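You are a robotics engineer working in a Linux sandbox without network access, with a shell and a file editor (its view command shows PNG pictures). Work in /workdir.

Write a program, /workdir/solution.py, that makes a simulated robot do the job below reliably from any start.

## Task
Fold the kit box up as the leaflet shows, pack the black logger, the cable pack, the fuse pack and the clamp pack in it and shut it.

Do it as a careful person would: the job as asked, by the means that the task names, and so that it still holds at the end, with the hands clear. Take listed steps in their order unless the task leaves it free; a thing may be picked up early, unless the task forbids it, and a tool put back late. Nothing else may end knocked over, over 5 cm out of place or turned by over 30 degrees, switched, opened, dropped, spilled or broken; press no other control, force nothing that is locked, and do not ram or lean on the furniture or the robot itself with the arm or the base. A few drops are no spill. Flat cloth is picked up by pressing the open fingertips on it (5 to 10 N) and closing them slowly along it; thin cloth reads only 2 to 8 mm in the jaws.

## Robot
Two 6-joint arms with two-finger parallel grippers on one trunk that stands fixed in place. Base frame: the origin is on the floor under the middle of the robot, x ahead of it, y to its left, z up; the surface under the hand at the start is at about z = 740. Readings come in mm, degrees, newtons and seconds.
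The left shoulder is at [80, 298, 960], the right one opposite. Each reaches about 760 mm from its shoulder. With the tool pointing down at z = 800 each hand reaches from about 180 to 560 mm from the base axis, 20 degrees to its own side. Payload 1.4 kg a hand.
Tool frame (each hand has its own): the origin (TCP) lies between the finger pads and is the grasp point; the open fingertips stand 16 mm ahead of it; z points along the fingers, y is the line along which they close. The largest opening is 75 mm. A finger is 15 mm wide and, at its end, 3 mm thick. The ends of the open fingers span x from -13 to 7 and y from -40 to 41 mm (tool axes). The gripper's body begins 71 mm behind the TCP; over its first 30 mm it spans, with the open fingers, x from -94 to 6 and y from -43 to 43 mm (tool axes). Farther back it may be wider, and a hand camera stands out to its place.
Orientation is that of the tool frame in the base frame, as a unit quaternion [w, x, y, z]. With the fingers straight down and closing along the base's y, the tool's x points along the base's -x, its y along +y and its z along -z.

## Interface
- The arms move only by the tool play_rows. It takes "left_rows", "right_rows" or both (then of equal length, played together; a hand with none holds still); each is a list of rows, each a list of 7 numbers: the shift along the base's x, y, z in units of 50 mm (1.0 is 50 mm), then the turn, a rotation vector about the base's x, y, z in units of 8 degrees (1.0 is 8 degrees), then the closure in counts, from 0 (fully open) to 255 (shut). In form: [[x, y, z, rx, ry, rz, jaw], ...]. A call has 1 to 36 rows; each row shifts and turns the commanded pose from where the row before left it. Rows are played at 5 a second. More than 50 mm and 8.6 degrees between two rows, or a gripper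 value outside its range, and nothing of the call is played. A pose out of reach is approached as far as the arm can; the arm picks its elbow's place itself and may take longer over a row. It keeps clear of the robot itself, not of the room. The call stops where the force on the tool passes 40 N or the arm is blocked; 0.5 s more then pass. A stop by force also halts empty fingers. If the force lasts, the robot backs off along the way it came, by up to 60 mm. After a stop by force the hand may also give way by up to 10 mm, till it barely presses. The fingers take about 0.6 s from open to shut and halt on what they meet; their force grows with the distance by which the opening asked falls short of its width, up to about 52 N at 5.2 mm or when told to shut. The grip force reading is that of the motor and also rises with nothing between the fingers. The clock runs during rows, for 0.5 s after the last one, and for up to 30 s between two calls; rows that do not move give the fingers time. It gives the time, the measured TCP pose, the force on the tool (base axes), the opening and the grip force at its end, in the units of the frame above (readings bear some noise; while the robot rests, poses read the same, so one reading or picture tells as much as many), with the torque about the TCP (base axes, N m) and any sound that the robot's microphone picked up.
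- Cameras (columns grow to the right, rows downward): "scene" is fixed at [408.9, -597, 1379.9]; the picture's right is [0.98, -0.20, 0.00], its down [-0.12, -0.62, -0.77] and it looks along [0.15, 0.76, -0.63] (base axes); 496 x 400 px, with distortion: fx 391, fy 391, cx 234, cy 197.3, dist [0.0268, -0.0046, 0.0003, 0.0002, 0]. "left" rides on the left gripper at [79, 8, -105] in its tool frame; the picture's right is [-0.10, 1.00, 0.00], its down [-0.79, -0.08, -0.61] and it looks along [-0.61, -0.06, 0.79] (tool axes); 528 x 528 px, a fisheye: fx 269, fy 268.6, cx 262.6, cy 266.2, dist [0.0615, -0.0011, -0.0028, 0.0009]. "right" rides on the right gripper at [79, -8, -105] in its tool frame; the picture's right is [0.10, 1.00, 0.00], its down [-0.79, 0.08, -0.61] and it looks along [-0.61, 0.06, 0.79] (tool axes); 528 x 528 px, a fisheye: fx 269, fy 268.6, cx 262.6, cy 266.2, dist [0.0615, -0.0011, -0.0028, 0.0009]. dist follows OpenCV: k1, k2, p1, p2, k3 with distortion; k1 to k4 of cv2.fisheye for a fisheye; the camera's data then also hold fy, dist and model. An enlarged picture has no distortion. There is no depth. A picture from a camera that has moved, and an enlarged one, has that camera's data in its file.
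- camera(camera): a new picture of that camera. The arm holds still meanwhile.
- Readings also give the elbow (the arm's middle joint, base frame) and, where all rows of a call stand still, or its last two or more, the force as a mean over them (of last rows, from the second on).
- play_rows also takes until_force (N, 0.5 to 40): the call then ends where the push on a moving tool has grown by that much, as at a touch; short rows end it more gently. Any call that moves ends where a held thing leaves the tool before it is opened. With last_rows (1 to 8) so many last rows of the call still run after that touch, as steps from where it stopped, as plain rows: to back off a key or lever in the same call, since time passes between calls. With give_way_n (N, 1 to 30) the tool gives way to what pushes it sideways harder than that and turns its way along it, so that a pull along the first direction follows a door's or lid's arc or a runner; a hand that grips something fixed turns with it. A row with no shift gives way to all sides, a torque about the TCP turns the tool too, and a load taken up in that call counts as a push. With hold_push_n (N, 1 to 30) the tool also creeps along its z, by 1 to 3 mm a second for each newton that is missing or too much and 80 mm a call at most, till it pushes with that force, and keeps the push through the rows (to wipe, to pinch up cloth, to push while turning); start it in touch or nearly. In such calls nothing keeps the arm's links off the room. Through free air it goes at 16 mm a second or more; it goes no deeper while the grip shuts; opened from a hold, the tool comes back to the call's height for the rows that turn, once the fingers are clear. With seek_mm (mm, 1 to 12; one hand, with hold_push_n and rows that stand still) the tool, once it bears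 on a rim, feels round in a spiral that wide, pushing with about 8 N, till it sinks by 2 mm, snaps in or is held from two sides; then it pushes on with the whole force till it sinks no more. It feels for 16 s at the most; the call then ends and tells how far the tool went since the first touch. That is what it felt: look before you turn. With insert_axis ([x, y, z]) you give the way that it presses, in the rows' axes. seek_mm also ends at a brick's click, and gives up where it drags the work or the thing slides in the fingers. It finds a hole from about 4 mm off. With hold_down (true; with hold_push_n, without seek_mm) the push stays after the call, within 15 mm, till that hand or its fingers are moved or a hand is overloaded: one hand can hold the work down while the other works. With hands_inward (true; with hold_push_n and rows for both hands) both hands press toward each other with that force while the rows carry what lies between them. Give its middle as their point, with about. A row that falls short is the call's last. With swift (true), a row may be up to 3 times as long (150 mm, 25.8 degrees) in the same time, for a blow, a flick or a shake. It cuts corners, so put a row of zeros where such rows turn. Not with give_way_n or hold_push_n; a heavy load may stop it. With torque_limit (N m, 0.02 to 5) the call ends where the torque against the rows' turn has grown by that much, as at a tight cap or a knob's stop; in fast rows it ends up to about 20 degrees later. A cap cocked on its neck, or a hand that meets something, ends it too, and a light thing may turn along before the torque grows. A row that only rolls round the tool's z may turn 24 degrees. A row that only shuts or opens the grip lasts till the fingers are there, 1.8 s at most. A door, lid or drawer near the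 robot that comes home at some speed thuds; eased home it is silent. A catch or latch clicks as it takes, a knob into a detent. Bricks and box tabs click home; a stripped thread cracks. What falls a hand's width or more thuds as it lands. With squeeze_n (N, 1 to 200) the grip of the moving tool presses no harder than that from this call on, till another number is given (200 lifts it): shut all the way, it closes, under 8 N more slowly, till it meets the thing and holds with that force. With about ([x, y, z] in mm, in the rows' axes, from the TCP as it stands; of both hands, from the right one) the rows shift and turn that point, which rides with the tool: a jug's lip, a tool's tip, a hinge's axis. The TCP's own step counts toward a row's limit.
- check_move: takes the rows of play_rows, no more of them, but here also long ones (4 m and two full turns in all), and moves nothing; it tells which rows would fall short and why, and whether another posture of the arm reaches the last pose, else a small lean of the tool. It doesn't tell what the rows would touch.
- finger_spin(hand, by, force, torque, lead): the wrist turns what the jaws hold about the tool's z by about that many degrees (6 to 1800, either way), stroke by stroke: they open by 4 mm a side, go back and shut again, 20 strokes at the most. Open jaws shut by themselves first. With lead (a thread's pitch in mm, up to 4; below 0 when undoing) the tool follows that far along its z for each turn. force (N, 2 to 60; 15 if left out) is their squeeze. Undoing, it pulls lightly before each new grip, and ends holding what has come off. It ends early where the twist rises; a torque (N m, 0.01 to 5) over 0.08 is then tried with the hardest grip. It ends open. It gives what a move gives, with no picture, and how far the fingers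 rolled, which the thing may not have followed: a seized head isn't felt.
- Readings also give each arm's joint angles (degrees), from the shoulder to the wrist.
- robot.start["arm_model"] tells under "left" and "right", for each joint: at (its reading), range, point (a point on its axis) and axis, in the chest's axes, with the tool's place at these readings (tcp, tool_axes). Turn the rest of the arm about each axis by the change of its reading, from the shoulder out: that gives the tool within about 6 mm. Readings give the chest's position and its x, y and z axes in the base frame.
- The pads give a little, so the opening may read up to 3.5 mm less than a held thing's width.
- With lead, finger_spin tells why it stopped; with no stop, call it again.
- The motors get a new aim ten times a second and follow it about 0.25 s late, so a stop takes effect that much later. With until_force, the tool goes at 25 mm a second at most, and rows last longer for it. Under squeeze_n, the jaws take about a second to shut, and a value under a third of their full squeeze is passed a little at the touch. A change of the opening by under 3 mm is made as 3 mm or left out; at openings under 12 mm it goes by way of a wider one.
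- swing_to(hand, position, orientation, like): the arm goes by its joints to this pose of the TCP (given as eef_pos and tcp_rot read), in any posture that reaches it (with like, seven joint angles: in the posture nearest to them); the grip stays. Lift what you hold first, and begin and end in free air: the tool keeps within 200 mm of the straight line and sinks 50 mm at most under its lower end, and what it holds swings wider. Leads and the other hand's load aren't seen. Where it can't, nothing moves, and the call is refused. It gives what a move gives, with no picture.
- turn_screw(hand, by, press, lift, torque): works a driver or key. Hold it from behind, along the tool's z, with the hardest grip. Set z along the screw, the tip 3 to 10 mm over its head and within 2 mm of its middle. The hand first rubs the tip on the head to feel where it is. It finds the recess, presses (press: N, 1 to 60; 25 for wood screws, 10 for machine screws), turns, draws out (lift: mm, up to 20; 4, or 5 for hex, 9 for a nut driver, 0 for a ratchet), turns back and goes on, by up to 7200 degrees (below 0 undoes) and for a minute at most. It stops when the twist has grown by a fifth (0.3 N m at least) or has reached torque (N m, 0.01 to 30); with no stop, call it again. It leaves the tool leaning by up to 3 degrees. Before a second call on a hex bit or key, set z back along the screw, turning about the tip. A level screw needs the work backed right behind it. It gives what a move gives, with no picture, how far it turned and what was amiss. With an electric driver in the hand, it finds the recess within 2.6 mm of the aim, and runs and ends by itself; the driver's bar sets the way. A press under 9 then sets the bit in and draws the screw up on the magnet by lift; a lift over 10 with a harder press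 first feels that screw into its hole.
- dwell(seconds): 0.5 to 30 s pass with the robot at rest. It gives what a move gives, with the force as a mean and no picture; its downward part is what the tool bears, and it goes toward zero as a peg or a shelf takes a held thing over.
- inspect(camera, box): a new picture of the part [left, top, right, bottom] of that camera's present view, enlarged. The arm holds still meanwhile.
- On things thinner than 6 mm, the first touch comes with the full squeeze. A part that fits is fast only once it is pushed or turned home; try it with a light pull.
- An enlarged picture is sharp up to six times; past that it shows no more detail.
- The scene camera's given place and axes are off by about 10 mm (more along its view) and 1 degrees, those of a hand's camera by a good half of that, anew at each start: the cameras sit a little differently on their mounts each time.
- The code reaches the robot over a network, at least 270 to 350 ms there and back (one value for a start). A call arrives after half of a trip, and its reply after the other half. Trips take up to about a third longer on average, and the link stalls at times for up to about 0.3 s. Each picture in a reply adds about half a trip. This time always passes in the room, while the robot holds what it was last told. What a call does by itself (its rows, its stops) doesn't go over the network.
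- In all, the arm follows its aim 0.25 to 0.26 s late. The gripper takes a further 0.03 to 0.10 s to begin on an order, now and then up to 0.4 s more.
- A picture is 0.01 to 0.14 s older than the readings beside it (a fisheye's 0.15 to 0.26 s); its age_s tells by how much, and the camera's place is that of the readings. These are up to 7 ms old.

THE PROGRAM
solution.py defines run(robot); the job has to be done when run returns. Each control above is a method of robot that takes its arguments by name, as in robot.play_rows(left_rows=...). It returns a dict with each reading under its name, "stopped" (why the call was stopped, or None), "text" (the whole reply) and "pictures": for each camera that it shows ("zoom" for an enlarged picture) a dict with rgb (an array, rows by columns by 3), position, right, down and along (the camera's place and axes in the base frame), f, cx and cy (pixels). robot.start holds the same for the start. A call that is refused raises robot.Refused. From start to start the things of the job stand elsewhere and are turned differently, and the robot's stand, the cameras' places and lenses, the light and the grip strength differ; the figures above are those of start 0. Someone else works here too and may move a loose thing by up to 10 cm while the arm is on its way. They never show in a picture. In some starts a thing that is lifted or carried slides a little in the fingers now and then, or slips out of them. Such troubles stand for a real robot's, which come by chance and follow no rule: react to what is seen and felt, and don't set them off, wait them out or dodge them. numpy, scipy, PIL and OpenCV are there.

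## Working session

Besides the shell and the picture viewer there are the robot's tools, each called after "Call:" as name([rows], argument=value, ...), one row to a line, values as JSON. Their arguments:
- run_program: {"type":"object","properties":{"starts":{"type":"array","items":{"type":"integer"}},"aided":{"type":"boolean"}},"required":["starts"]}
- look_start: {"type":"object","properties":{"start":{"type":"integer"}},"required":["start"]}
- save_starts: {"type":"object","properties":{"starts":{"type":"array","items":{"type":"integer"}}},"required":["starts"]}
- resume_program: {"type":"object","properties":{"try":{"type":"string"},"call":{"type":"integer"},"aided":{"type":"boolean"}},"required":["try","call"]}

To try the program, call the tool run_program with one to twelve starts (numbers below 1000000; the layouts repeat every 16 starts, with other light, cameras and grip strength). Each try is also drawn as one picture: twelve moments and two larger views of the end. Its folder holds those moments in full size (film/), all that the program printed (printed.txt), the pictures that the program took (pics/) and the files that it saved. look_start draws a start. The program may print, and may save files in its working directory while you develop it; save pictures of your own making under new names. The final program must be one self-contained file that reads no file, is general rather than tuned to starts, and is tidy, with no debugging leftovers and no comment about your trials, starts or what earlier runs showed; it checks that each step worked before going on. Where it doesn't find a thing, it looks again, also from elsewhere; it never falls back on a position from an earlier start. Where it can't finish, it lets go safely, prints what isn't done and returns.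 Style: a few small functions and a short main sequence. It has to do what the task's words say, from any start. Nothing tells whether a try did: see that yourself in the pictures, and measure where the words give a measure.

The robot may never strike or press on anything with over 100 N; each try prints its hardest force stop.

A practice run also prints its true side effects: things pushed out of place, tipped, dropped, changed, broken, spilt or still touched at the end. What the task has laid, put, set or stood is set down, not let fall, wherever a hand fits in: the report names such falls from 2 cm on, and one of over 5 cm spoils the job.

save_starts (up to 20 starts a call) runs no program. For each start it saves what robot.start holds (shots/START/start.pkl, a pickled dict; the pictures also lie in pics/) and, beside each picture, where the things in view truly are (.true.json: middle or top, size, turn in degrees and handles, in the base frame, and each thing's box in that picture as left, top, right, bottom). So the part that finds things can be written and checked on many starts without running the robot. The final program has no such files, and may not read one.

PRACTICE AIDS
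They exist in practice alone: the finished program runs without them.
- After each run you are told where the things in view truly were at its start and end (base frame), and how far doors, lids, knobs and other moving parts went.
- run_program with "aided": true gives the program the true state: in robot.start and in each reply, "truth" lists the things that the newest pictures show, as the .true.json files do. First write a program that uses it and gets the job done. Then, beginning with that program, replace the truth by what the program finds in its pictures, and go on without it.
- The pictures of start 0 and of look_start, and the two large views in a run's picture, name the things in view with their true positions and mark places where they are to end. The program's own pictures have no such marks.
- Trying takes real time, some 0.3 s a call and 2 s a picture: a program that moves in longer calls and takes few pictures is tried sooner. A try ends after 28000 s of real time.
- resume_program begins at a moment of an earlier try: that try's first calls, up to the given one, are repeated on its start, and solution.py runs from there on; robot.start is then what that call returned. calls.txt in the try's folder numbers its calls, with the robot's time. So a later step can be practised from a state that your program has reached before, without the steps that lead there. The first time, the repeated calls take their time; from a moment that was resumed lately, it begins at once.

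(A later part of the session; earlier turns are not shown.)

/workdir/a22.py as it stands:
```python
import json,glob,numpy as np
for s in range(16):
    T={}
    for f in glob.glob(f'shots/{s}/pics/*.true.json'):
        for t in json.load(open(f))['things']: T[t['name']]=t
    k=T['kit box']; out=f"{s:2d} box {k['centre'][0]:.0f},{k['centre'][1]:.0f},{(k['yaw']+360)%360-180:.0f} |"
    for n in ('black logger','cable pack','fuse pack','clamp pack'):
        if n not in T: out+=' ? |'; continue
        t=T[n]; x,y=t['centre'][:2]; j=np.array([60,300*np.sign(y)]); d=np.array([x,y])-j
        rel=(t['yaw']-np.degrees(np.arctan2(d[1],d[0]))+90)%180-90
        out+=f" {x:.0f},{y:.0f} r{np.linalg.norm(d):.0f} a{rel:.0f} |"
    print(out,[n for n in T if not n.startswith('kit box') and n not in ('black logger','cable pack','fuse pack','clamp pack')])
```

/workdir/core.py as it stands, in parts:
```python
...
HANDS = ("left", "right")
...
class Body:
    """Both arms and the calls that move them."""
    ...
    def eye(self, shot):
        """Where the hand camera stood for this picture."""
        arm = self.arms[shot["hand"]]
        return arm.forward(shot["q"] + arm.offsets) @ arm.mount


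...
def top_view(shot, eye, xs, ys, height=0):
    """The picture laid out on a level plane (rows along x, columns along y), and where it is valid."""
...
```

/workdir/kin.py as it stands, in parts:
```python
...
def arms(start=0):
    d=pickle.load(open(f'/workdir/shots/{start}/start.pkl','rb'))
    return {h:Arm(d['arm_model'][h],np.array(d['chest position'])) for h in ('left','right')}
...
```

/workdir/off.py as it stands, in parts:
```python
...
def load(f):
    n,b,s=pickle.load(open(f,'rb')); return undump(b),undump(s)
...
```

```bash
cd /workdir && cat act.py fold.py
```

```text
# ---------------------------------------------------------------- handling

CLEAR = 110.0


def raised(T, height):
    return frame(Z * height) @ T


def at_height(T, height):
    return raised(T, max(0, TABLE + height - T[2, 3]))


def placed(box, point, along, camera_side, at=(0, 0, 0)):
    """Fingertip frame given in the box's axes."""
    return box.pose @ tool(vec(*point), vec(*along), vec(*camera_side), at)


def way_to(body, hand, pose, jaw=None, height=CLEAR):
    """Stops that lead up, across and down to a pose."""
    now = body.arms[hand].place()
    return [Stop(at_height(now, height)), Stop(at_height(pose, height), jaw, free=True), Stop(pose)]


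def go(body, hand, pose, jaw=None, height=CLEAR):
    """Come down to a pose from above, and once more with the miss allowed for if it was large."""
    aim, stops = pose, way_to(body, hand, raised(pose, 16), jaw, height)
    for _ in range(2):
        body.move({hand: stops + [Stop(raised(aim, h)) for h in (8, 4, 1.5, 0)]}, step=40, turn=8)
        miss = gap(body.arms[hand].pose(), pose)[:3]
        if np.linalg.norm(miss) > 3.5 or VERBOSE: print('OFF', -miss, end=' ')
        if np.linalg.norm(miss) < 3.5:
            break
        aim = frame(miss.clip(-5, 5) * 0.8) @ aim
        stops = [Stop(raised(aim, 16))] * 2


VERBOSE=0
def park(body, *hands):
    body.move({h: way_to(body, h, parked(h), OPEN) for h in hands}, step=45, turn=8)


def look(body, box, hand, ranges=None, over=(10, 0)):
    """Take the hand over the box and update the box from its picture."""
    body.move({hand: way_to(body, hand, placed(box, (*over, 140), -Z, -X), OPEN)}, step=45, turn=8, rest=2)
    return track(body, box, [body.picture(hand)], ranges)


def press(body, hand, pose, force, jaw):
    """Set the fingertips down at a pose and leave them pressing there."""
    go(body, hand, raised(pose, 8), jaw)
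    body.move({hand: [Stop(pose), Stop(pose, push=-Z * force)]}, step=4, rest=2)


def lift_off(body, *hands):
    poses = {h: body.arms[h].place() for h in hands}
    body.move({h: [Stop(T), Stop(raised(T, 60))] for h, T in poses.items()})


def reaching(body, hand, point, lean):
    """Fingertip frame on a point, with the hand leaning toward its shoulder."""
    out = unit((point - body.arms[hand].points[0]) * [1, 1, 0])
    return tool(point, out * sin(lean) - Z * cos(lean), -out)


def drag(body, box, goal):
    """Slide the flat blank to a new place under the fingertips of both hands."""
    spots = {"left": (-40, 112, CARD + 1), "right": (-40, -215, CARD + 1)}

    def pose(hand, t):
        return reaching(body, hand, apply(blend(box.pose, goal, t), spots[hand]), 15)

    body.move({h: way_to(body, h, raised(pose(h, 0), 8), 0) for h in HANDS}, step=40, turn=8)
    body.move({h: [Stop(pose(h, 0)), Stop(pose(h, 0), push=-Z * 9)] for h in HANDS}, step=4)
    ways = {h: pose(h, 1)[:3, 3] - pose(h, 0)[:3, 3] for h in HANDS}
    count = int(max(np.linalg.norm(w) for w in ways.values()) / 7) + 2
    body.move({h: [Stop(pose(h, t), push=-Z * 9 + 5 * w / (np.linalg.norm(w) + 2)) for t in np.linspace(0, 1.05, count)]
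               for h, w in ways.items()}, rest=2)
    lift_off(body, *HANDS)
    box.pose = goal


def hold(body, box, hand, x, y, force=20, lean=38):
    """Keep the blank still with a hand that leans away to its own side."""
    s = side_of(hand)
    pose = placed(box, (x, y, CARD + 1), (0.1, -sin(lean) * s, -cos(lean)), Y * s, (6, 0, 0))
    go(body, hand, raised(pose, 8), 30)
    body.move({hand: [Stop(pose)] + [Stop(pose, push=-Z * force * k) for k in (0.2, 0.5, 0.8, 1)]}, step=4)
    return Stop(pose, push=-Z * force)


# ---------------------------------------------------------------- folding

def strain(arm, poses):
    """How far a run of poses takes the arm beyond what it does with ease."""
    q, worst = arm.posture(poses[0])[0], 0
    for T in poses:
        q, miss = arm.solve(T, q)
        worst = max(worst, miss + max(0, q[2] - 152) + max(0, 50 - q[2]))
    return worst


def easiest(arm, options, poses):
    """The first of the options whose poses the arm takes with most ease."""
    return min(options, key=lambda option: round(strain(arm, poses(option))))


def swing(box, grip, crease, angles):
    """Frames of a grip that rides on a panel while its crease bends."""
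    return [box.bent({crease: a}).frames()[crease] @ grip for a in angles]


def backed(T, distance):
    return T @ frame(-Z * distance)


def steps(start, end, size=5):
    return np.linspace(start, end, int(abs(end - start) / size) + 2)


class Crease:
    """A level crease as a hand meets it: `u` runs outward from it, `z` upward from the card."""

    SPOTS = {"side": (30, 49.4), "wing": (-232, 41.6), "flap": (0, 42.6), "inner": (-9, 47.4)}

    def __init__(self, box, hand, panel):
        _, out, distance, _ = PANELS[panel]
        spot, self.depth = self.SPOTS[panel if isinstance(panel, str) else panel[0]]
        self.origin = box.at(*(out * distance + spot * abs(out[[1, 0, 2]]) + Z * CARD))
        self.out = box.way(*out)
        self.home = box.way(*(-X if out[1] else Y * side_of(hand)))

    def way(self, angle):
        return self.out * cos(angle) + Z * sin(angle)

    def jaws(self, point, steep, lean, offset):
        """Jaws across the crease, the hand standing at the angle `steep`, their middle `offset` outward of a point."""
        return tool(self.origin + point + self.way(steep - 90) * offset,
                    -self.way(steep) * cos(lean) - self.home * sin(lean), self.home, (6, 0, 0))


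def pinch(body, box, hand, x, y, top, leans=(0, 10, 20, 28), P=16, SQ=11):
    """Lift an edge from the table: one finger stands on the card while the other takes the edge along."""
    arm, foot = body.arms[hand], vec(x, y, CARD - 1)

    def pose(lean, angle, width=66):
        return box.pose @ turn_about(foot, X * angle) @ tool(foot, vec(sin(lean), 0, -cos(lean)), -X, (5, -width / 2, 0))

    lean = easiest(arm, leans, lambda a: [pose(a, t) for t in (-4, 20, 40, top)])
    go(body, hand, raised(pose(lean, -4, OPEN), 10), OPEN)
    stops = [Stop(pose(lean, -4, w), w, -Z * 3) for w in (OPEN, OPEN, 70, 65, 65)]
    body.move({hand: stops + [Stop(pose(lean, -4), push=-Z * P * k) for k in (0.5, 0.8, 1)]}, step=4); tell(body,box,hand,'dn')
    angles = np.r_[-4, -4, -3:4, steps(5, top, 4)]
    body.move({hand: [Stop(pose(lean, -4), 0, -Z * P)] + [Stop(pose(lean, a), push=-Z * P) for a in angles]}, rest=2, squeeze_n=SQ); tell(body,box,hand,'top')
    held = arm.width
    body.move({hand: [Stop(pose(lean, top, 70), 70)] * 2 + [Stop(backed(pose(lean, top, 70), 40))]})
    return held


def twist_side(body, box, hand, s, top=54, SQ=30):
    """Start a side by turning it at its lifted ear."""
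    side = ("side", s)
    grips = [tool(vec(117 * s, 112, 4), vec(0, -sin(a), -cos(a)), Y, (6, 0, 0)) for a in (20, 30)]
    grip = easiest(body.arms[hand], grips, lambda g: swing(box, g, side, (0, 20, 40, top)))
    start = box.frames()[side] @ grip
    go(body, hand, backed(start, 30), 66)
    body.move({hand: [Stop(start), Stop(start, push=-Z * 3)]}, step=10)
    body.move({hand: [Stop(start, 0, -Z * 3)]}, rest=4, squeeze_n=SQ); tell(body,box,hand,'sq')
    body.move({hand: [Stop(T, push=-Z * 3) for T in swing(box, grip, side, steps(0, top))]}, rest=2); tell(body,box,hand,'top')
    back = swing(box, grip, side, steps(top, 0.6 * (top - 13), 7))
    body.move({hand: [Stop(T) for T in back] + [Stop(back[-1], 66)] * 2 + [Stop(backed(back[-1], 50))]})


def lever(body, box, hand, panel, top=145):
    """Take a started panel nearly upright, with one finger in its crease and the other at its edge."""
    crease = Crease(box, hand, panel)

    def pose(lean, steep, width=46):
        return crease.jaws(-crease.out * 2.4, steep, lean, width / 2)

    lean, top = easiest(body.arms[hand], [(a, t) for t in (top, top - 10) for a in (10, 25, 35)],
                        lambda o: [pose(o[0], t) for t in (90, 120, o[1])])
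    go(body, hand, raised(pose(lean, 90, 62), 8), 62)
    stops = [Stop(pose(lean, 90, 62), push=-Z * P) for P in (0, 6, 12)]
    stops += [Stop(pose(lean, 90), 0, -Z * 12)] * 2 + [Stop(pose(lean, a), push=-Z * 12) for a in steps(90, top)]
    body.move({hand: stops}, rest=2, squeeze_n=15); tell(body,box,hand,'lever %d %d'%(lean,top)); snap(body)
    held = body.arms[hand].width
    body.move({hand: [Stop(pose(lean, top, 64), 64)] * 2 + [Stop(backed(pose(lean, top - 20, 64), 50))]})
    return held


def overbend(body, box, hand, panel, top=152, wait=0, P=8):
    """Draw a panel upright between the jaws, then bend it well past upright."""
    crease, start = Crease(box, hand, panel), min(box.angles[panel], 65)
    deep = min(crease.depth * sin(start) - 6, 0.55 * crease.depth)

    def stop(lean, angle, clear=0):
        steep = max(angle, 90)
        width = deep * sin(steep - angle) / cos(steep - angle) + CARD + 2 * clear
        edge = crease.way(angle) * crease.depth + (crease.way(angle - 90) - Z) * CARD / 2
        pose = crease.jaws(edge - crease.way(steep) * deep, steep, lean, clear - width / 2)
        return Stop(pose, width if angle < 88 else 0, -Z * np.interp(angle, (start, 90, top), (0, 2, P)))

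    lean = easiest(body.arms[hand], (10, 20, 30), lambda a: [stop(a, t).pose for t in (start, 90, 115, 135)])
    ready = stop(lean, start, 12)
    go(body, hand, ready.pose, ready.jaw)
    body.move({hand: [stop(lean, a) for a in np.r_[start, steps(start, 90, 8)]]}, rest=2, squeeze_n=200); tell(body,box,hand,'sq%d'%lean)
    body.move({hand: [stop(lean, a) for a in steps(90, top)]}, rest=3); tell(body,box,hand,'top')
    for _ in range(wait): body.robot.dwell(seconds=15)
    snap(body)
    back = [stop(lean, a) for a in steps(top, 90, 7)]
    body.move({hand: back + [Stop(back[-1].pose, 36)] * 2 + [Stop(backed(back[-1].pose, 50))]})


def flatten(body, box, hand, panel, top=168, P=18):
    """Fold a standing panel nearly flat between a finger on the card and one behind the panel."""
    crease = Crease(box, hand, panel)
    behind = crease.depth + 6

    def stop(lean, steep, width, force=1):
        return Stop(crease.jaws(-crease.out * behind, steep, lean, width / 2), width, (-Z * P - crease.out * 4) * force)

    lean = easiest(body.arms[hand], (10, 20, 30), lambda a: [stop(a, t, 50).pose for t in (90, 125)])
    go(body, hand, raised(stop(lean, 92, 73).pose, 8), 73)
    stops = [stop(lean, 92, 73, k) for k in (0, 0.5, 1)]
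    stops += [stop(lean, a, w) for a, w in zip(steps(92, 122, 4), np.linspace(70, 58, 9))]
    stops += [stop(lean, 124, w) for w in steps(55, 10, 5)]
    body.move({hand: stops}, rest=3, squeeze_n=200); tell(body,box,hand,'flat'); snap(body)
    body.move({hand: [stop(lean, a, w, k) for a, w, k in ((124, 25, 1), (120, 40, 1), (112, 55, 1), (104, 66, 0.5), (98, 70, 0))]})
    lift_off(body, hand)


def turn_ear(body, box, hand, ear, top=166):
    """Take an ear by its faces from above and roll it in."""
    s, out = ear[1], PANELS[ear][1]
    upright, spot = box.bent({("side", s): 88}), X * s * 128 + out * 121 + Z * CARD / 2
    options = [(tool(spot, -X * s, out * c), max(a, box.angles[ear])) for a in (5, 20, 35) for c in (-1, 1)]
    grip, first = easiest(body.arms[hand], options, lambda o: swing(upright, o[0], ear, (o[1], 90, 125, top - 4)))
    poses = swing(upright, grip, ear, steps(first, top, 7))
    start = poses[0].copy()
    start[:3, 3] = box.at(*spot, ear) * [1, 1, 0] + Z * start[2, 3]
    go(body, hand, start, 44)
    body.move({hand: [Stop(blend(start, poses[0], t), 44 * (1 - t)) for t in (0.3, 0.6, 1, 1, 1)] + [Stop(T) for T in poses]}, turn=8, rest=3, squeeze_n=200); tell(body,box,hand,'top'); snap(body)
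    back = swing(upright, grip, ear, steps(top, 90, 7))
    body.move({hand: [Stop(T) for T in back] + [Stop(back[-1], 30)] * 2 + [Stop(raised(back[-1], 50))]}, turn=8, rest=0)


def hold_side(body, box, hand, s, y, force=18, lean=30):
    """Keep the box still and one side upright, with a hand that leans away to its own side."""
    away = side_of(hand)

    def pose(angle):
        spot = box.bent({("side", s): angle}).at(s * 118, y, CARD / 2, ("side", s)) * [1, 1, 0] + Z * (TABLE + 11)
        return tool(spot, box.way(0, -sin(lean) * away, -cos(lean)), box.way(0, away, 0))

    go(body, hand, pose(box.angles["side", s]), 40)
    body.move({hand: [Stop(pose(a), w) for a, w in ((82, 26), (88, 12), (91, 0))]}, rest=4, squeeze_n=200)
    return Stop(pose(91), push=-Z * force)


def let_go(body, hand, jaw=40):
    here = body.arms[hand].place()
    body.move({hand: [Stop(here)] * 3 + [Stop(here, jaw)] * 2 + [Stop(backed(here, 60))]})


BOX=[0]
def front_stop(box, y, z, tilt, width, finger, push=(0, 0)):
    """Jaws across the front wall with the tip of the inner (-1) or outer (1) finger at (y, z)."""
    return Stop(placed(box, (0, y, z), (0, -sin(tilt), -cos(tilt)), -X, (0, finger * width / 2, 0)), width, box.way(0, *push))


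def raise_front(body, box, hand, holder, grip):
    """Tip the box, slip a finger under its front edge and push the front wall up."""
    def stop(angle, radius, force=4):
        return front_stop(box, 86.5 + radius * cos(angle), 5 + radius * sin(angle), 35, 70, 1,
                          (-force, force * cos(angle) / 4))

    def tipped(angle):
        return turn_about(box.at(0, -341, 0), box.way(angle, 0, 0)) @ grip.pose

    body.move({holder: [Stop(tipped(a)) for a in (0, 1, 2, 3, 3.6)]}); snap(body)
    go(body, hand, stop(0, 125).pose, 70); tell(body,box,hand,'at')
    body.move({hand: [stop(0, r, 0) for r in (110, 100, 93, 88)]}); tell(body,box,hand,'in'); snap(body)
    body.move({holder: [Stop(tipped(a), push=grip.push * k) for a, k in ((2, 0), (1, 0.2), (0, 0.5), (0, 1))],
               hand: [stop(a, 88, f) for a, f in ((0, 1), (2, 2), (4, 3), (6, 4))]}); snap(body)
    body.move({hand: [stop(a, 88) for a in steps(8, 86, 6)]}); tell(body,box,hand,'up'); snap(body)
    body.move({hand: [stop(a, 90, 0) for a in (80, 65, 50)] + [Stop(raised(stop(35, 115).pose, 70))]}); snap(body)


def roll_front(body, box, hand):
    """Roll the inner wall over the ears and down into the box."""
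    def stop(y, z, width=0, push=(0, 0)):
        return front_stop(box, y + 2, z, 0, width, -1, push)

    go(body, hand, stop(168, 62).pose, 0, 130); tell(body,box,hand,'at')
    body.move({hand: [stop(y, z, 0, (-4, 0)) for y, z in ((128, 70), (105, 84), (85, 90), (70, 87))]}, step=8, rest=0); tell(body,box,hand,'up'); snap(body)
    over = [stop(84 - 36 * sin(a), 55 + 36 * cos(a), min(54, 2 * (a - 30)), (-7 * cos(a), -6 * sin(a))) for a in steps(35, 90, 7)]
    down = [stop(48 + (50 - z) / 4, z, 52 - (50 - z) / 2.5, (0, -5)) for z in steps(50, 16, 4)]
    body.move({hand: over + down}, rest=2); tell(body,box,hand,'down'); snap(body)
    shut = [stop(y, 17, w, (0, -1)) for y, w in zip(steps(57, 74, 3), np.linspace(36, 14, 7))]
    body.move({hand: shut}, squeeze_n=25); tell(body,box,hand,'shut'); snap(body)


def squeeze_front(body, box, hand):
    """Squeeze the double wall so that its tabs start in their slots."""
    def squeezing(lean, force):
        return Stop(placed(box, (0, 83, 19), (0, sin(lean), -cos(lean)), -X), 0, -Z * force)

    body.move({hand: [squeezing(0, 1)] * 6 + [squeezing(0, 8), squeezing(4, 8), squeezing(8, 8)]}, rest=2, squeeze_n=25); tell(body,box,hand,'sq'); snap(body)
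    body.move({hand: [squeezing(3, 1)]})
    let_go(body, hand)


def press_front(body, box, hand):
    """Press the tabs home from above."""
    pose = placed(box, (0, 82, 53), -Z, Y)
    go(body, hand, raised(pose, 10), 70)
    body.move({hand: [Stop(pose, push=-Z * force) for force in (0, 8, 16, 22, 26)]}, step=4, rest=3); tell(body,box,hand,'seat'); snap(body)
    lift_off(body, hand)


class Hold:
    """A hand that has the box by its double front wall."""

    def __init__(self, body, box, hand):
        self.body, self.hand, self.grip = body, hand, tool(vec(0, 83, 20), -Z, -X)
        go(body, hand, box.pose @ self.grip, 44)
        body.move({hand: [Stop(box.pose @ self.grip, 0)]}, rest=6, squeeze_n=30)

    def stop(self, box, force=0):
        return Stop(box.pose @ self.grip, push=-Z * force)

    def carry(self, box, goal):
        self.body.move({self.hand: [self.stop(Box(blend(box.pose, goal, t))) for t in (0, 1)] + [self.stop(Box(goal), 10)]},
                       step=12, turn=4, rest=2)
        box.pose = goal

    def release(self, box):
        here = self.stop(box)
        self.body.move({self.hand: [here] * 3 + [Stop(here.pose, 44)] * 2 + [Stop(raised(here.pose, 70))]})


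def tipped(box, angle):
    """The box with its back end lifted."""
    return Box(turn_about(box.at(0, 88, 0), box.way(-angle, 0, 0)) @ box.pose, box.angles)


def by_flap(box, back, lid, flap=0, lean=15):
    grip = tool(vec(0, -320, CARD / 2), vec(sin(lean), cos(lean), 0), -X)
    return Stop(box.bent({"back": back, "lid": lid, "flap": flap}).frames()["flap"] @ grip)


def take_flap(body, box, hand, hold):
    """Tip the box so that the lid stands clear of the table, take the flap and set the box down again."""
    body.move({hold.hand: [hold.stop(tipped(box, a)) for a in steps(0, 22, 3)]}); snap(body)
    start = by_flap(tipped(box, 22), -3, 0).pose
    body.move({hand: way_to(body, hand, backed(start, 50), 70) + [Stop(start)]}, step=40, turn=8); tell(body,box,hand,'at'); snap(body)
    body.move({hand: [Stop(start, 0)]}, rest=4, squeeze_n=200); tell(body,box,hand,'sq')
    ts = np.linspace(0, 1, 9)
    body.move({hold.hand: [hold.stop(tipped(box, 22 - 22 * t)) for t in ts] + [hold.stop(box, 12)],
               hand: [by_flap(tipped(box, 22 - 22 * t), 0, 35 * t) for t in ts]}); snap(body)


def turn_wing(body, box, hand, s, top=166):
    """Take a wing by its faces from the flap's end and roll it in."""
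    wing, grip = ("wing", s), tool(vec(119 * s, -268, CARD / 2), Y, -X * s)

    def pose(angle, lid=33):
        return box.bent({"lid": lid, wing: angle}).frames()[wing] @ grip

    start = pose(0, box.angles["lid"])
    body.move({hand: way_to(body, hand, backed(start, 80), OPEN, 270) + [Stop(backed(start, d)) for d in (30, 8, 3, 0)]},
              step=40, turn=8); tell(body,box,hand,'at')
    body.move({hand: [Stop(start, 0)]}, rest=4, squeeze_n=200); tell(body,box,hand,'sq')
    body.move({hand: [Stop(pose(a)) for a in steps(10, top, 7)]}, turn=8, rest=3); tell(body,box,hand,'top'); snap2(body)
    end = pose(88)
    body.move({hand: [Stop(pose(a)) for a in steps(top, 100, 7)] + [Stop(end)] + [Stop(end, 24)] * 2 + [Stop(backed(end, 85))]}, turn=8, rest=0); snap2(body)
    box.angles.update({"lid": 40, wing: 88})


def raise_back(body, box, hand, hold, top=100):
    """Tip the box, lay the fingers under its back wall and push that upright by its top corner."""
    def stop(tilt, angle, force=0):
        wall = tipped(box, tilt).bent({"back": angle})
        steep = np.interp(tilt + angle, (16, 100), (27, 92))
        along = box.way(sin(15), cos(15) * cos(steep), -cos(15) * sin(steep))
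        return Stop(tool(wall.at(0, -136, -10, "back"), along, box.way(-1, 0, 0), (0, 0, -24)), 0, wall.way(0, 0, force, "back"))

    start = stop(16, -10).pose
    body.move({hand: way_to(body, hand, backed(start, 270), 0, 230)}, step=45, turn=8)
    body.move({hold.hand: [hold.stop(tipped(box, a)) for a in steps(0, 16, 3)]})
    body.move({hand: [Stop(backed(start, d)) for d in (60, 30, 10, 0)]}); tell(body,box,hand,'at')
    for part in np.split(np.linspace(0, top, 15), 3):
        tilts = np.interp(part, (10, 55), (16, 0))
        stops = [stop(t, a, min(6, 2 + a / 3)) for t, a in zip(tilts, part)]
        body.move({hand: stops, hold.hand: [Stop(hold.stop(tipped(box, t)).pose, push=-s.push * [0.5, 0.5, 0] - Z * 4) for t, s in zip(tilts, stops)]}, rest=2)
        tell(body,box,hand,'up'); snap2(body)
    body.move({hand: [stop(0, a) for a in steps(top - 15, 30, 15)] + [Stop(backed(stop(0, 30).pose, 130))], hold.hand: [hold.stop(box, 12)]}); snap2(body)


def turn_flap(body, box, hand, top=124):
    """Take the flap by its faces and bend it over while lowering the lid."""
    back, lid = box.angles["back"], box.angles["lid"]
    start = by_flap(box, back, lid, 0, 32).pose
    body.move({hand: way_to(body, hand, backed(start, 60), OPEN, 290) + [Stop(start)]}, step=40, turn=8); tell(body,box,hand,'at')
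    body.move({hand: [Stop(start, 0)]}, rest=4, squeeze_n=200); tell(body,box,hand,'sq')
    body.move({hand: [by_flap(box, *a, 32) for a in np.linspace((back, lid, 0), (18, 14, top), 20)]}, rest=2); tell(body,box,hand,'top'); snap2(body)
    stops = [by_flap(box, *a, 32) for a in np.linspace((18, 14, top), (22, 28, 66), 8)]
    body.move({hand: stops + [Stop(stops[-1].pose, OPEN)] * 2 + [Stop(raised(backed(stops[-1].pose, 40), 60))]}); snap2(body)


def flank(box, back, steep, forward=0, down=0):
    """Shut fingers with their side on the back wall's top corner."""
    lean = np.interp(steep, (60, 120), (15, 42))
    along = box.way(sin(lean), cos(lean) * cos(steep), -cos(lean) * sin(steep))
    corner = box.bent({"back": back}).at(0, -136.5, 0, "back")
    return Stop(tool(corner, along, box.way(-1, 0, 0), (0, 10, -26)), 0, box.way(0, forward, -down))


def at_front(box, y, z, force=0):
    return Stop(placed(box, (20, y, z), (0.05, -sin(36), -cos(36)), -X), 0, box.way(0, -force, 0))


def lower_lid(body, box):
    back = box.angles["back"]
    go(body, "left", at_front(box, 98, 30).pose, 0); tell(body,box,'left','at')
    start = at_height(flank(box, back - 8, 36).pose, 7)
    body.move({"right": way_to(body, "right", backed(start, 140), 0, 200) + [Stop(backed(start, d)) for d in (30, 10, 0)]}, step=40, turn=8)
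    tell(body,box,'right','at')
    path = [flank(box, b, np.interp(b, (back - 8, 90), (36, 80)), np.interp(b, (back, back + 25), (0, 5))) for b in steps(back, 92, 6)]
    path += [flank(box, 92, s, 5, np.interp(s, (90, 130), (0, 7))) for s in steps(85, 124)]
    body.move({"right": path, "left": [at_front(box, 91, 30, 3)]}, rest=2); tell(body,box,'right','up'); tell(body,box,'left'); snap2(body)


def tuck(body, box):
    body.move({"right": [flank(box, 92, 124, f, 7) for f in (2, 0)], "left": [at_front(box, y, z) for y, z in ((92, 30), (98, 34), (98, 46), (96, 60))]}, step=12); tell(body,box,'left','up'); snap2(body)
    path = ((90, 60, 0), (85, 60, 1), (80, 60, 3), (75, 60, 4), (70, 60, 5))
    body.move({"left": [at_front(box, *p) for p in path], "right": [flank(box, 92, 124, p[2], 7) for p in path]}, rest=2); tell(body,box,'left','flap'); snap2(body)
    body.move({"right": [flank(box, 92, s, 5, 10) for s in np.linspace(124, 133, 6)]}, rest=2); tell(body,box,'left','in'); snap2(body)
    body.move({"right": [flank(box, 92, s, f, 10) for s, f in np.linspace((133, 5), (139, 2), 5)],
               "left": [at_front(box, y, 60, f) for y, f in np.linspace((70, 5), (80, 1), 5)]}, rest=2); tell(body,box,'left','in'); snap2(body)
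    body.move({"left": [at_front(box, 100, 66), at_front(box, 170, 110)], "right": [flank(box, 92, 139, 0, 7)]}); snap2(body)
    body.move({"right": [flank(box, 92, 139), Stop(raised(flank(box, 92, 134).pose, 30)), Stop(raised(flank(box, 80, 90).pose, 90))]}); snap2(body)


def press_lid(body, box):
    park(body,'right')
    press(body,'left',placed(box,(0,55,52),-Z,Y),12,70); snap2(body)
    lift_off(body,'left')
```

```bash
cd /workdir && cat dbg.py mk.py off.py; for f in e32 e42 e43 e45 e49 e51; do echo "#### $f"; cat $f.py; done; ls -t e*.py | head -12
```

```text
import pickle, base64, zlib, traceback
np.set_printoptions(precision=1, suppress=True, linewidth=220)
class Spy:
    def __init__(s, robot, n=0):
        s.told=set(); s.robot=robot; s.start=robot.start; s.Refused=robot.Refused; s.n=n; s.truth={}; s.log=[]; s.note(robot.start)
    def note(s,r):
        for t in r.get('truth',[]) or []: s.truth[t['name'].replace('kit box ','')]=dict(t,n=s.n)
    def __getattr__(s,k):
        f=getattr(s.robot,k)
        def g(**kw):
            s.n+=1; r=f(**kw); s.note(r)
            odd=[l[:130] for l in r['text'].split('\n') if l.strip() and not l.startswith(('left_','right_','clock','chest','taken','stops so far','left joints allow','right joints allow')) and l[:22] not in s.told and 'times; it has' not in l]
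            s.told|={l[:22] for l in odd if not any(w in l for w in ('short','click','sound','stop','hear'))}
            if any('out of reach' in l for l in odd):
                s.far=s.__dict__.get('far',0)+1
                if s.far>3: raise SystemExit('OUT OF REACH '+str(odd))
            if odd: print('TEXT',s.n,odd,[k for k in r if 'sound' in k])
            return r
        return g
def checkpoint(name, body, state):
    spy=body.robot; body.robot=None; rep=body.reply; body.reply=None
    pickle.dump((spy.n,dump(body),dump(state)),open(f'ck_{name}.pkl','wb')); body.robot=spy; body.reply=rep
    print('CHECKPOINT',name,spy.n)
def dump(o):
    if isinstance(o,dict): return {k:dump(v) for k,v in o.items()}
    if type(o).__name__ in ('Body','Arm','Box'): return ('OBJ',type(o).__name__,dump(o.__dict__))
    return o
def undump(o):
    if isinstance(o,dict): return {k:undump(v) for k,v in o.items()}
    if isinstance(o,tuple) and len(o)==3 and isinstance(o[0],str) and o[0]=='OBJ':
        c=globals()[o[1]]; x=c.__new__(c); x.__dict__.update(undump(o[2])); return x
    return o
def restore(robot):
    n,b,s=pickle.loads(zlib.decompress(base64.b64decode(STATE)))
    body=undump(b); body.robot=Spy(robot,n); body.reply=robot.start; body.unsure=set()
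    for a in body.arms.values(): a.__dict__.setdefault("push",np.zeros(3)); a.__dict__.setdefault("plan",a.q); a.__dict__.setdefault("way",np.zeros(6))
    return body,undump(s)
def peek(body,P,tag='',half=62):
    """scene zoom + true angles"""
    spy=body.robot
    sc=SCENE; d=np.array(P)-sc['position']; z=d@sc['along']; u=[sc['cx']+sc['f']*(d@sc['right'])/z,sc['cy']+sc['f']*(d@sc['down'])/z]
    h=half*sc['f']/z/0.4; u=[np.clip(u[0],h,495-h),np.clip(u[1],h*.8,399-h*.8)]
    spy.inspect(camera='scene',box=[int(u[0]-h),int(u[1]-h*.8),int(u[0]+h),int(u[1]+h*.8)])
    angs(body,tag)
def angs(body,tag=''):
    T=body.robot.truth; k=T.get('kit box')
    print(f'[{body.robot.n}]',tag,k and (k['centre'],k['yaw'],k['tilt']),{n:t['now'] for n,t in T.items() if 'now' in t and abs(t['now'])>0.5})
def say(body,h,B,tag='',at=(0,0,0)):
    a=body.arms[h]; T=inverse(B)@a.pose()
    print(tag,h,'tip',apply(T,at),'z',np.round(T[:3,2],2).tolist(),'lag',a.aim-a.q,'F',a.force@B[:3,:3],'w',a.width)

def zoom(body,h,P,half=45):
    a=body.arms[h]; lens=dict(cx=262.6,cy=266.2,f=269,fy=268.6,dist=[0.0615,-0.0011,-0.0028,0.0009])
    u=project(lens,apply(inverse(a.pose()@a.mount),P))
    u=np.clip(u,half,527-half)
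    return body.robot.inspect(camera=h,box=[int(u[0]-half),int(u[1]-half),int(u[0]+half),int(u[1]+half)])

def now(body,name):
    t=body.robot.truth.get(name,{'now':np.nan,'n':-1})
    return t['now'] if t['n']==body.robot.n else -1000-t['now']
def true_box(body):
    k=body.robot.truth['kit box']
    return frame((k['centre'][0],k['centre'][1],TABLE),rot(Z*(k['yaw']-180)))

TRUE={'front':'front wall','top':'wall top','inner':'inner wall','back':'back wall','lid':'lid','flap':'lid flap'}
for _s,_n in ((-1,'right'),(1,'left')):
    for _a,_b in (('side','side'),('front ear','front ear'),('back ear','back ear'),('wing','lid wing')): TRUE[_a,_s]=_n+' '+_b
def short(c): return c if isinstance(c,str) else ''.join(w[0] for w in c[0].split())+'-+'[c[1]>0]
def show(body,box,tag=''):
    T=body.robot.truth; k=T.get('kit box'); n=body.robot.n
    t=lambda c:(lambda e:'?' if e is None else '%.0f%s'%(e['now'],'' if e['n']>=n-1 else '~'))(T.get(TRUE[c]))
    print(f'[{n}]',tag,'%.1f %.1f %.1f'%(*box.pose[:2,3],yaw_of(box.pose)),getattr(box,'fit',''),k and (k['centre'][:2],(k['yaw']+360)%360-180,k['tilt']),
          ' '.join('%s=%.0f/%s'%(short(c),box.angles[c],t(c)) for c in TRUE if abs(box.angles[c])>1 or abs(T.get(TRUE[c],{'now':0})['now'])>1))
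def trues(body,tag=''):
    T=body.robot.truth; k=T.get('kit box'); n=body.robot.n
    print(f'[{n}]',tag,k and (k['centre'],(k['yaw']+360)%360-180,k['tilt']),' '.join('%s=%.0f%s'%(short(c),T[TRUE[c]]['now'],'' if T[TRUE[c]]['n']>=n-1 else '~') for c in TRUE if abs(T.get(TRUE[c],{'now':0})['now'])>1))
_picture=Body.picture
def _saving(self,hand):
    shot=_picture(self,hand)
    if isinstance(self.robot,Spy): pickle.dump((shot,self.eye(shot),dict(self.robot.truth)),open('shot_%03d.pkl'%self.robot.n,'wb'))
    return shot
Body.picture=_saving
def tell(body,box,h,tag=''):
    a=body.arms[h]; T=inverse(box.pose)@a.pose()
    print(tag,'(%.0f %.0f %.0f) w%.1f F(%.0f %.0f %.0f)'%(*T[:3,3],a.width,*(a.force@box.pose[:3,:3])),body.reply.get('stopped') or '',end='| ')
def snap(body,tag=''):
    body.robot.camera(camera='scene'); trues(body,tag)
def refresh(robot,n):
    body,box=restore(robot); body.robot.n=n
    for h in HANDS: body.arms[h].read(robot.start); body.arms[h].jaw=body.arms[h].width
    for h in HANDS: body.resync(h)
    return body,box
def fine(body,*names):
    body.robot.camera(camera='scene'); T=body.robot.truth
    print('[%d]'%body.robot.n,' '.join('%s=%.1f%s'%(short(c),T[TRUE[c]]['now'],'' if T[TRUE[c]]['n']>=body.robot.n else '~') for c in names),T['kit box']['centre'])
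def snap2(body,tag=''):
    body.robot.camera(camera='right'); a=dict(body.robot.truth); n=body.robot.n
    body.robot.camera(camera='scene')
    for k,t in body.robot.truth.items():
        if t['n']==n: t['n']=n+1
    T=body.robot.truth; k=T['kit box']
    print(f'[{n+1}]',tag,k['centre'],(k['yaw']+360)%360-180,k['tilt'],' '.join('%s=%.0f%s'%(short(c),T[TRUE[c]]['now'],'' if T[TRUE[c]]['n']>=n else '~') for c in ('back','lid','flap',('wing',-1),('wing',1),('back ear',-1),('back ear',1)) if TRUE[c] in T))
def held(body,hand='left'):
    h=Hold.__new__(Hold); h.body,h.hand,h.grip=body,hand,tool(vec(0,83,20),-Z,-X); return h
def qs(arm,poses):
    q=arm.posture(poses[0])[0]; out=[]
    for T in poses:
        q,m=arm.solve(T,q); out.append(np.r_[q,m])
    return np.round(out).astype(int)
import sys,base64,zlib,pickle,re,os
parts=os.environ.get('PARTS','core.py box.py cal.py act.py fold.py dbg.py').split()
s=''.join(open(p).read() for p in parts)+open(sys.argv[1]).read()
st=int(sys.argv[2]); sc=pickle.load(open(f'shots/{st%16}/start.pkl','rb'))['pictures']['scene']
s+='\nSCENE={'+','.join(f'"{k}":np.array({sc[k].tolist() if hasattr(sc[k],"tolist") else sc[k]})' for k in ('position','right','down','along','f','cx','cy'))+'}\n'
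if len(sys.argv)>3:
    raw=open(sys.argv[3],'rb').read(); s+='STATE="'+base64.b64encode(zlib.compress(raw)).decode()+'"\n'
    print('resume',os.path.dirname(sys.argv[3]),'call',pickle.loads(raw)[0])
else: s+='STATE=None\n'
open('solution.py','w').write(s)
import pickle,sys,zlib,base64
src=''.join(open(p).read() for p in 'core.py box.py cal.py act.py fold.py dbg.py'.split())
exec(src)
def load(f):
    n,b,s=pickle.load(open(f,'rb')); return undump(b),undump(s)
def qs(arm,poses):
    q=arm.posture(poses[0])[0]; out=[]
    for T in poses:
        q,m=arm.solve(T,q); out.append(np.r_[q,m])
    return np.round(out).astype(int)
#### e32
def run(robot):
    body,box=restore(robot); L,R=body.arms['left'],body.arms['right']
    for s in (FAR,NEAR):
        p=('side',s); over=(10,0) if s==FAR else (-40,0)
        if s==NEAR:
            if pinch(body,box,'left',111*s,77,58)<45: return
            box.angles['front ear',s]=28
            look(body,box,'left')
            twist_side(body,box,'left',s)
            box.angles[p]=24
            look(body,box,'left',None,over); show(body,box)
            lever(body,box,'left',p)
            box.angles[p]=40
            look(body,box,'left',{p:(20,60)},over); show(body,box)
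        for i in range(3):
            overbend(body,box,'left',p,152+3*i); box.angles.update({p:85,('front ear',s):0,('back ear',s):-8})
            look(body,box,'left',{p:(20,95)},over); show(body,box)
            if box.angles[p]<60: return
            if box.angles[p]>85: break
    checkpoint('sides',body,box)
    hold(body,box,'left',0,110,10)
    for s in (FAR,NEAR):
        turn_ear(body,box,'right',('back ear',s)); box.angles['back ear',s]=76
    park(body,'right'); lift_off(body,'left')
    look(body,box,'left'); show(body,box); park(body,'left')
    hold(body,box,'right',0,-110,10)
    for s in (FAR,NEAR):
        turn_ear(body,box,'left',('front ear',s),148); box.angles['front ear',s]=80
    park(body,'left'); lift_off(body,'right'); park(body,'right')
    look(body,box,'left'); show(body,box); park(body,'left')
    checkpoint('ears',body,box)
#### e42
def run(robot):
    body,box=refresh(robot,165); L,R=body.arms['left'],body.arms['right']
    hold(body,box,'left',0,110,10)
    for s in (FAR,NEAR):
        turn_ear(body,box,'right',('back ear',s)); box.angles['back ear',s]=86
    park(body,'right'); lift_off(body,'left')
    look(body,box,'left'); show(body,box); park(body,'left')
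    hold(body,box,'right',0,-110,10)
    for s in (FAR,NEAR):
        turn_ear(body,box,'left',('front ear',s)); box.angles['front ear',s]=86
    park(body,'left'); lift_off(body,'right'); park(body,'right')
    look(body,box,'left'); show(body,box); park(body,'left')
    checkpoint('ears',body,box)
    grip=hold_side(body,box,'right',NEAR,-25)
    box.angles['side',NEAR]=90
    look(body,box,'left',over=(10,130)); show(body,box)
    raise_front(body,box,'left','right',grip)
    if body.robot.truth['front wall']['now']<20: return
    box.angles.update(front=42,inner=5,top=2)
    look(body,box,'left',over=(10,130)); show(body,box)
    checkpoint('raised',body,box)
    roll_front(body,box,'left')
    print('CLICK',seat_front(body,box,'left'))
    park(body,'left'); let_go(body,'right'); park(body,'right')
    box.angles.update(front=90,top=90,inner=90)
    for s in (1,-1): box.angles.update({('side',s):90,('front ear',s):90})
    look(body,box,'left'); show(body,box)
    checkpoint('front',body,box)
#### e43
def run(robot):
    body,box=restore(robot); L,R=body.arms['left'],body.arms['right']
    press_front(body,box,'left')
    look(body,box,'left'); show(body,box)
    hold=Hold(body,box,'left')
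    take_flap(body,box,'right',hold)
    body.move({'right':[by_flap(box,0,l) for l in steps(35,108,7)]+[by_flap(box,0,l) for l in steps(108,55,10)]})
    let_go(body,'right',60); snap2(body)
    checkpoint('lid',body,box)
    raise_back(body,box,'right',hold)
    park(body,'right')
    hold.carry(box,frame((400,120,TABLE),rot(Z*-20))); snap2(body)
    checkpoint('back',body,box)
#### e45
def run(robot):
    body,box=restore(robot); L,R=body.arms['left'],body.arms['right']; hold=held(body)
    box.angles.update(back=45,lid=50)
    hold.carry(box,frame((385,70,TABLE),rot(Z*-20)))
    for s in (FAR,NEAR): turn_wing(body,box,'right',s)
    body.move({'right':[Stop(raised(body.arms['right'].place(),20))]})
    hold.carry(box,frame((400,90,TABLE),rot(Z*0))); snap2(body)
    checkpoint('wings',body,box)
    turn_flap(body,box,'right')
    body.move({'right':way_to(body,'right',raised(parked('right'),40),OPEN,290)}); snap2(body)
    checkpoint('flap',body,box)
#### e49
def run(robot):
    body,box=restore(robot); L,R=body.arms['left'],body.arms['right']; hold=held(body)
    turn_flap(body,box,'right')
    raise_back(body,box,'right',hold,85)
    park(body,'right')
    hold.carry(box,frame((385,0,TABLE),rot(Z*10)))
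    hold.release(box)
    box.angles.update(back=39,lid=37,flap=68)
    look(body,box,'left',{'back':(10,55),'lid':(10,60),'flap':(45,95)},over=(10,30)); show(body,box)
    checkpoint('open',body,box)
    lower_lid(body,box)
    checkpoint('rolled',body,box)
    if body.robot.truth['back wall']['now']<80: return
    tuck(body,box)
    checkpoint('tucked',body,box)
    if body.robot.truth['lid']['now']<70: return
    press_lid(body,box)
    box.angles.update(back=88,lid=90,flap=86)
    look(body,box,'left',{'lid':(60,92)},over=(10,30)); show(body,box)
    for i in range(2): body.robot.dwell(seconds=30); fine(body,'back','lid','flap')
#### e51
def flank(box, back, steep, forward=0, down=0, lean=22):
    along = box.way(sin(lean), cos(lean) * cos(steep), -cos(lean) * sin(steep))
    corner = box.bent({"back": back}).at(0, -136.5, 0, "back")
    return Stop(tool(corner, along, box.way(-1, 0, 0), (0, 10, -26)), 0, box.way(0, forward, -down))
def at_front(box, y, z, force=0):
    lean = np.interp(z, (36, 60), (58, 70))
    return Stop(placed(box, (15, y, z), (0.15, -sin(lean), -cos(lean)), -X), 0, box.way(0, -force, 0))
def run(robot):
    body,box=restore(robot); L,R=body.arms['left'],body.arms['right']
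    F=lambda: fine(body,'back','lid','flap')
    body.move({"left": [at_front(box, y, z) for y, z in ((104, 45), (106, 80), (90, 82), (78, 80), (68, 78))]}, step=8, rest=2)
    body.move({"right": [flank(box, 92, s, 3, 7) for s in np.linspace(129, 137, 6)],
               "left": [at_front(box, y, z) for y, z in np.linspace((68, 78), (72, 58), 6)]}, rest=2); F()
    body.move({"left": [at_front(box, 110, 70), at_front(box, 190, 90)],"right":[flank(box, 92, 138, 0, 8)]}); F()
    for s,l in ((143,25),(147,28),(151,31),(154,33)):
        body.move({"right": [flank(box, 92, s, 0, 14,l)]}, rest=2); tell(body,box,'right'); F()
    for s,d in ((150,8),(147,3),(144,1),(140,0),(135,0),(128,0)):
        body.move({"right": [flank(box, 92, s, 0, d,30)]}, rest=2); tell(body,box,'right'); F()
    body.move({"right": [Stop(raised(flank(box, 90, 125,0,0,30).pose, 40))]}); F()
    body.robot.dwell(seconds=20); F()
e51.py
e50.py
e49.py
e48.py
e47.py
e46.py
e45.py
e44.py
e43.py
e42.py
e41.py
e40.py
```

```bash
cd /workdir && python3 a22.py | cut -c1-230; python3 - <<'E'
import json,glob,collections
c=collections.Counter()
for f in glob.glob('shots/*/*.true.json')+glob.glob('shots/*/pics/*.true.json'):
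    d=json.load(open(f)); d=d if isinstance(d,list) else d.get('things',d)
    for t in d: c[t['name']]+=1
print(c)
E
ls runs/*/shots.pkl
```

```text
 0 box 523,170,7 | 376,-225 r325 a-49 | 596,-217 r542 a11 | 368,373 r317 a13 | 637,454 r597 a-10 | []
 1 box 454,86,-8 | 383,-314 r323 a-23 | 532,-316 r472 a5 | 395,336 r337 a-67 | 639,270 r580 a-55 | []
 2 box 436,92,19 | 360,-265 r302 a-68 | 669,-349 r611 a-11 | 467,374 r414 a-83 | 586,285 r526 a-26 | []
 3 box 416,49,-48 | 327,-356 r273 a-3 | 573,-333 r514 a4 | 496,299 r436 a-15 | 359,284 r299 a59 | []
 4 box 344,240,16 | 242,-141 r242 a49 | 452,-201 r404 a-27 | 381,515 r386 a-73 | 204,436 r198 a-31 | []
 5 box 400,219,21 | 360,-154 r334 a17 | 561,-184 r514 a11 | 475,432 r435 a-6 | 317,485 r317 a76 | []
 6 box 346,183,-27 | 345,-209 r299 a-41 | 532,-251 r475 a-12 | 247,402 r213 a75 | 343,458 r324 a-14 | []
 7 box 419,97,-32 | 368,-261 r310 a-15 | 264,-296 r204 a-2 | 284,385 r240 a-3 | 298,290 r238 a5 | []
 8 box 458,143,-6 | 324,-292 r264 a-67 | 586,-237 r530 a46 | 287,111 r295 a-71 | 430,415 r387 a-18 | []
 9 box 352,188,-7 | 377,-212 r329 a0 | 495,-160 r457 a-87 | 430,445 r397 a-25 | 474,512 r465 a-28 | []
10 box 409,162,-12 | 234,-200 r201 a-16 | 545,-220 r492 a-12 | 255,391 r215 a-45 | 416,453 r387 a-52 | []
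11 box 473,58,-9 | 418,-344 r361 a54 | 549,-354 r492 a-1 | 401,353 r345 a53 | 647,337 r588 a-87 | []
12 box 343,138,9 | 287,-247 r233 a-56 | 540,-244 r483 a15 | 481,389 r430 a77 | 361,420 r324 a40 | []
13 box 443,120,7 | 343,-296 r283 a58 | 537,-328 r478 a5 | 352,429 r319 a-4 | 482,400 r434 a-4 | []
14 box 500,137,-4 | 328,-218 r280 a-76 | 552,-274 r493 a11 | 358,442 r330 a22 | 553,472 r522 a-53 | []
15 box 444,173,-21 | 351,-225 r301 a-25 | 567,-149 r529 a20 | 365,394 r319 a62 | 549,433 r507 a55 | []
Counter({'kit box': 48, 'black logger': 48, 'kit box inside': 48, 'cable pack': 48, 'fuse pack': 48, 'clamp pack': 48, 'kit box lid': 48, 'kit box right front ear': 48, 'kit box back wall': 48, 'kit box right lid wing': 48, 'kit box right side': 45, 'kit box right back ear': 45, 'kit box front wall': 45, 'kit box lid flap': 42, 'kit box wall top': 39, 'kit box inner wall': 39, 'kit box left lid wing': 12, 'kit box left back ear': 12, 'kit box left front ear': 6, 'kit box left side': 3})
runs/022_start0/shots.pkl
runs/022_start13/shots.pkl
runs/022_start3/shots.pkl
runs/022_start4/shots.pkl
```

```bash
cd /workdir && cat > a30.py <<'E'
from off import *
ims=[]
for st in range(16):
    s=pickle.load(open(f'shots/{st}/start.pkl','rb'))
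    class R: start=s
    body=Body(R)
    xs,ys=np.arange(820,60,-4.),np.arange(640,-520,-4.)
    out=np.zeros((len(xs),len(ys),3),'f4')
    for h in HANDS:
        shot=dict(s['pictures'][h],hand=h,q=body.arms[h].q)
        rgb,ins=top_view(shot,body.eye(shot),xs,ys)
        m=ins&((ys[None]>40) if h=='left' else (ys[None]<=40))
        out[m]=rgb[m]
    ims.append(np.clip(out*220,0,255).astype('u1'))
im=np.vstack([np.hstack(ims[i:i+4]) for i in range(0,16,4)])
cv2.imwrite('v/a.png',im[...,::-1]); print(im.shape)
E
python3 a30.py
```

```text
(760, 1160, 3)
```

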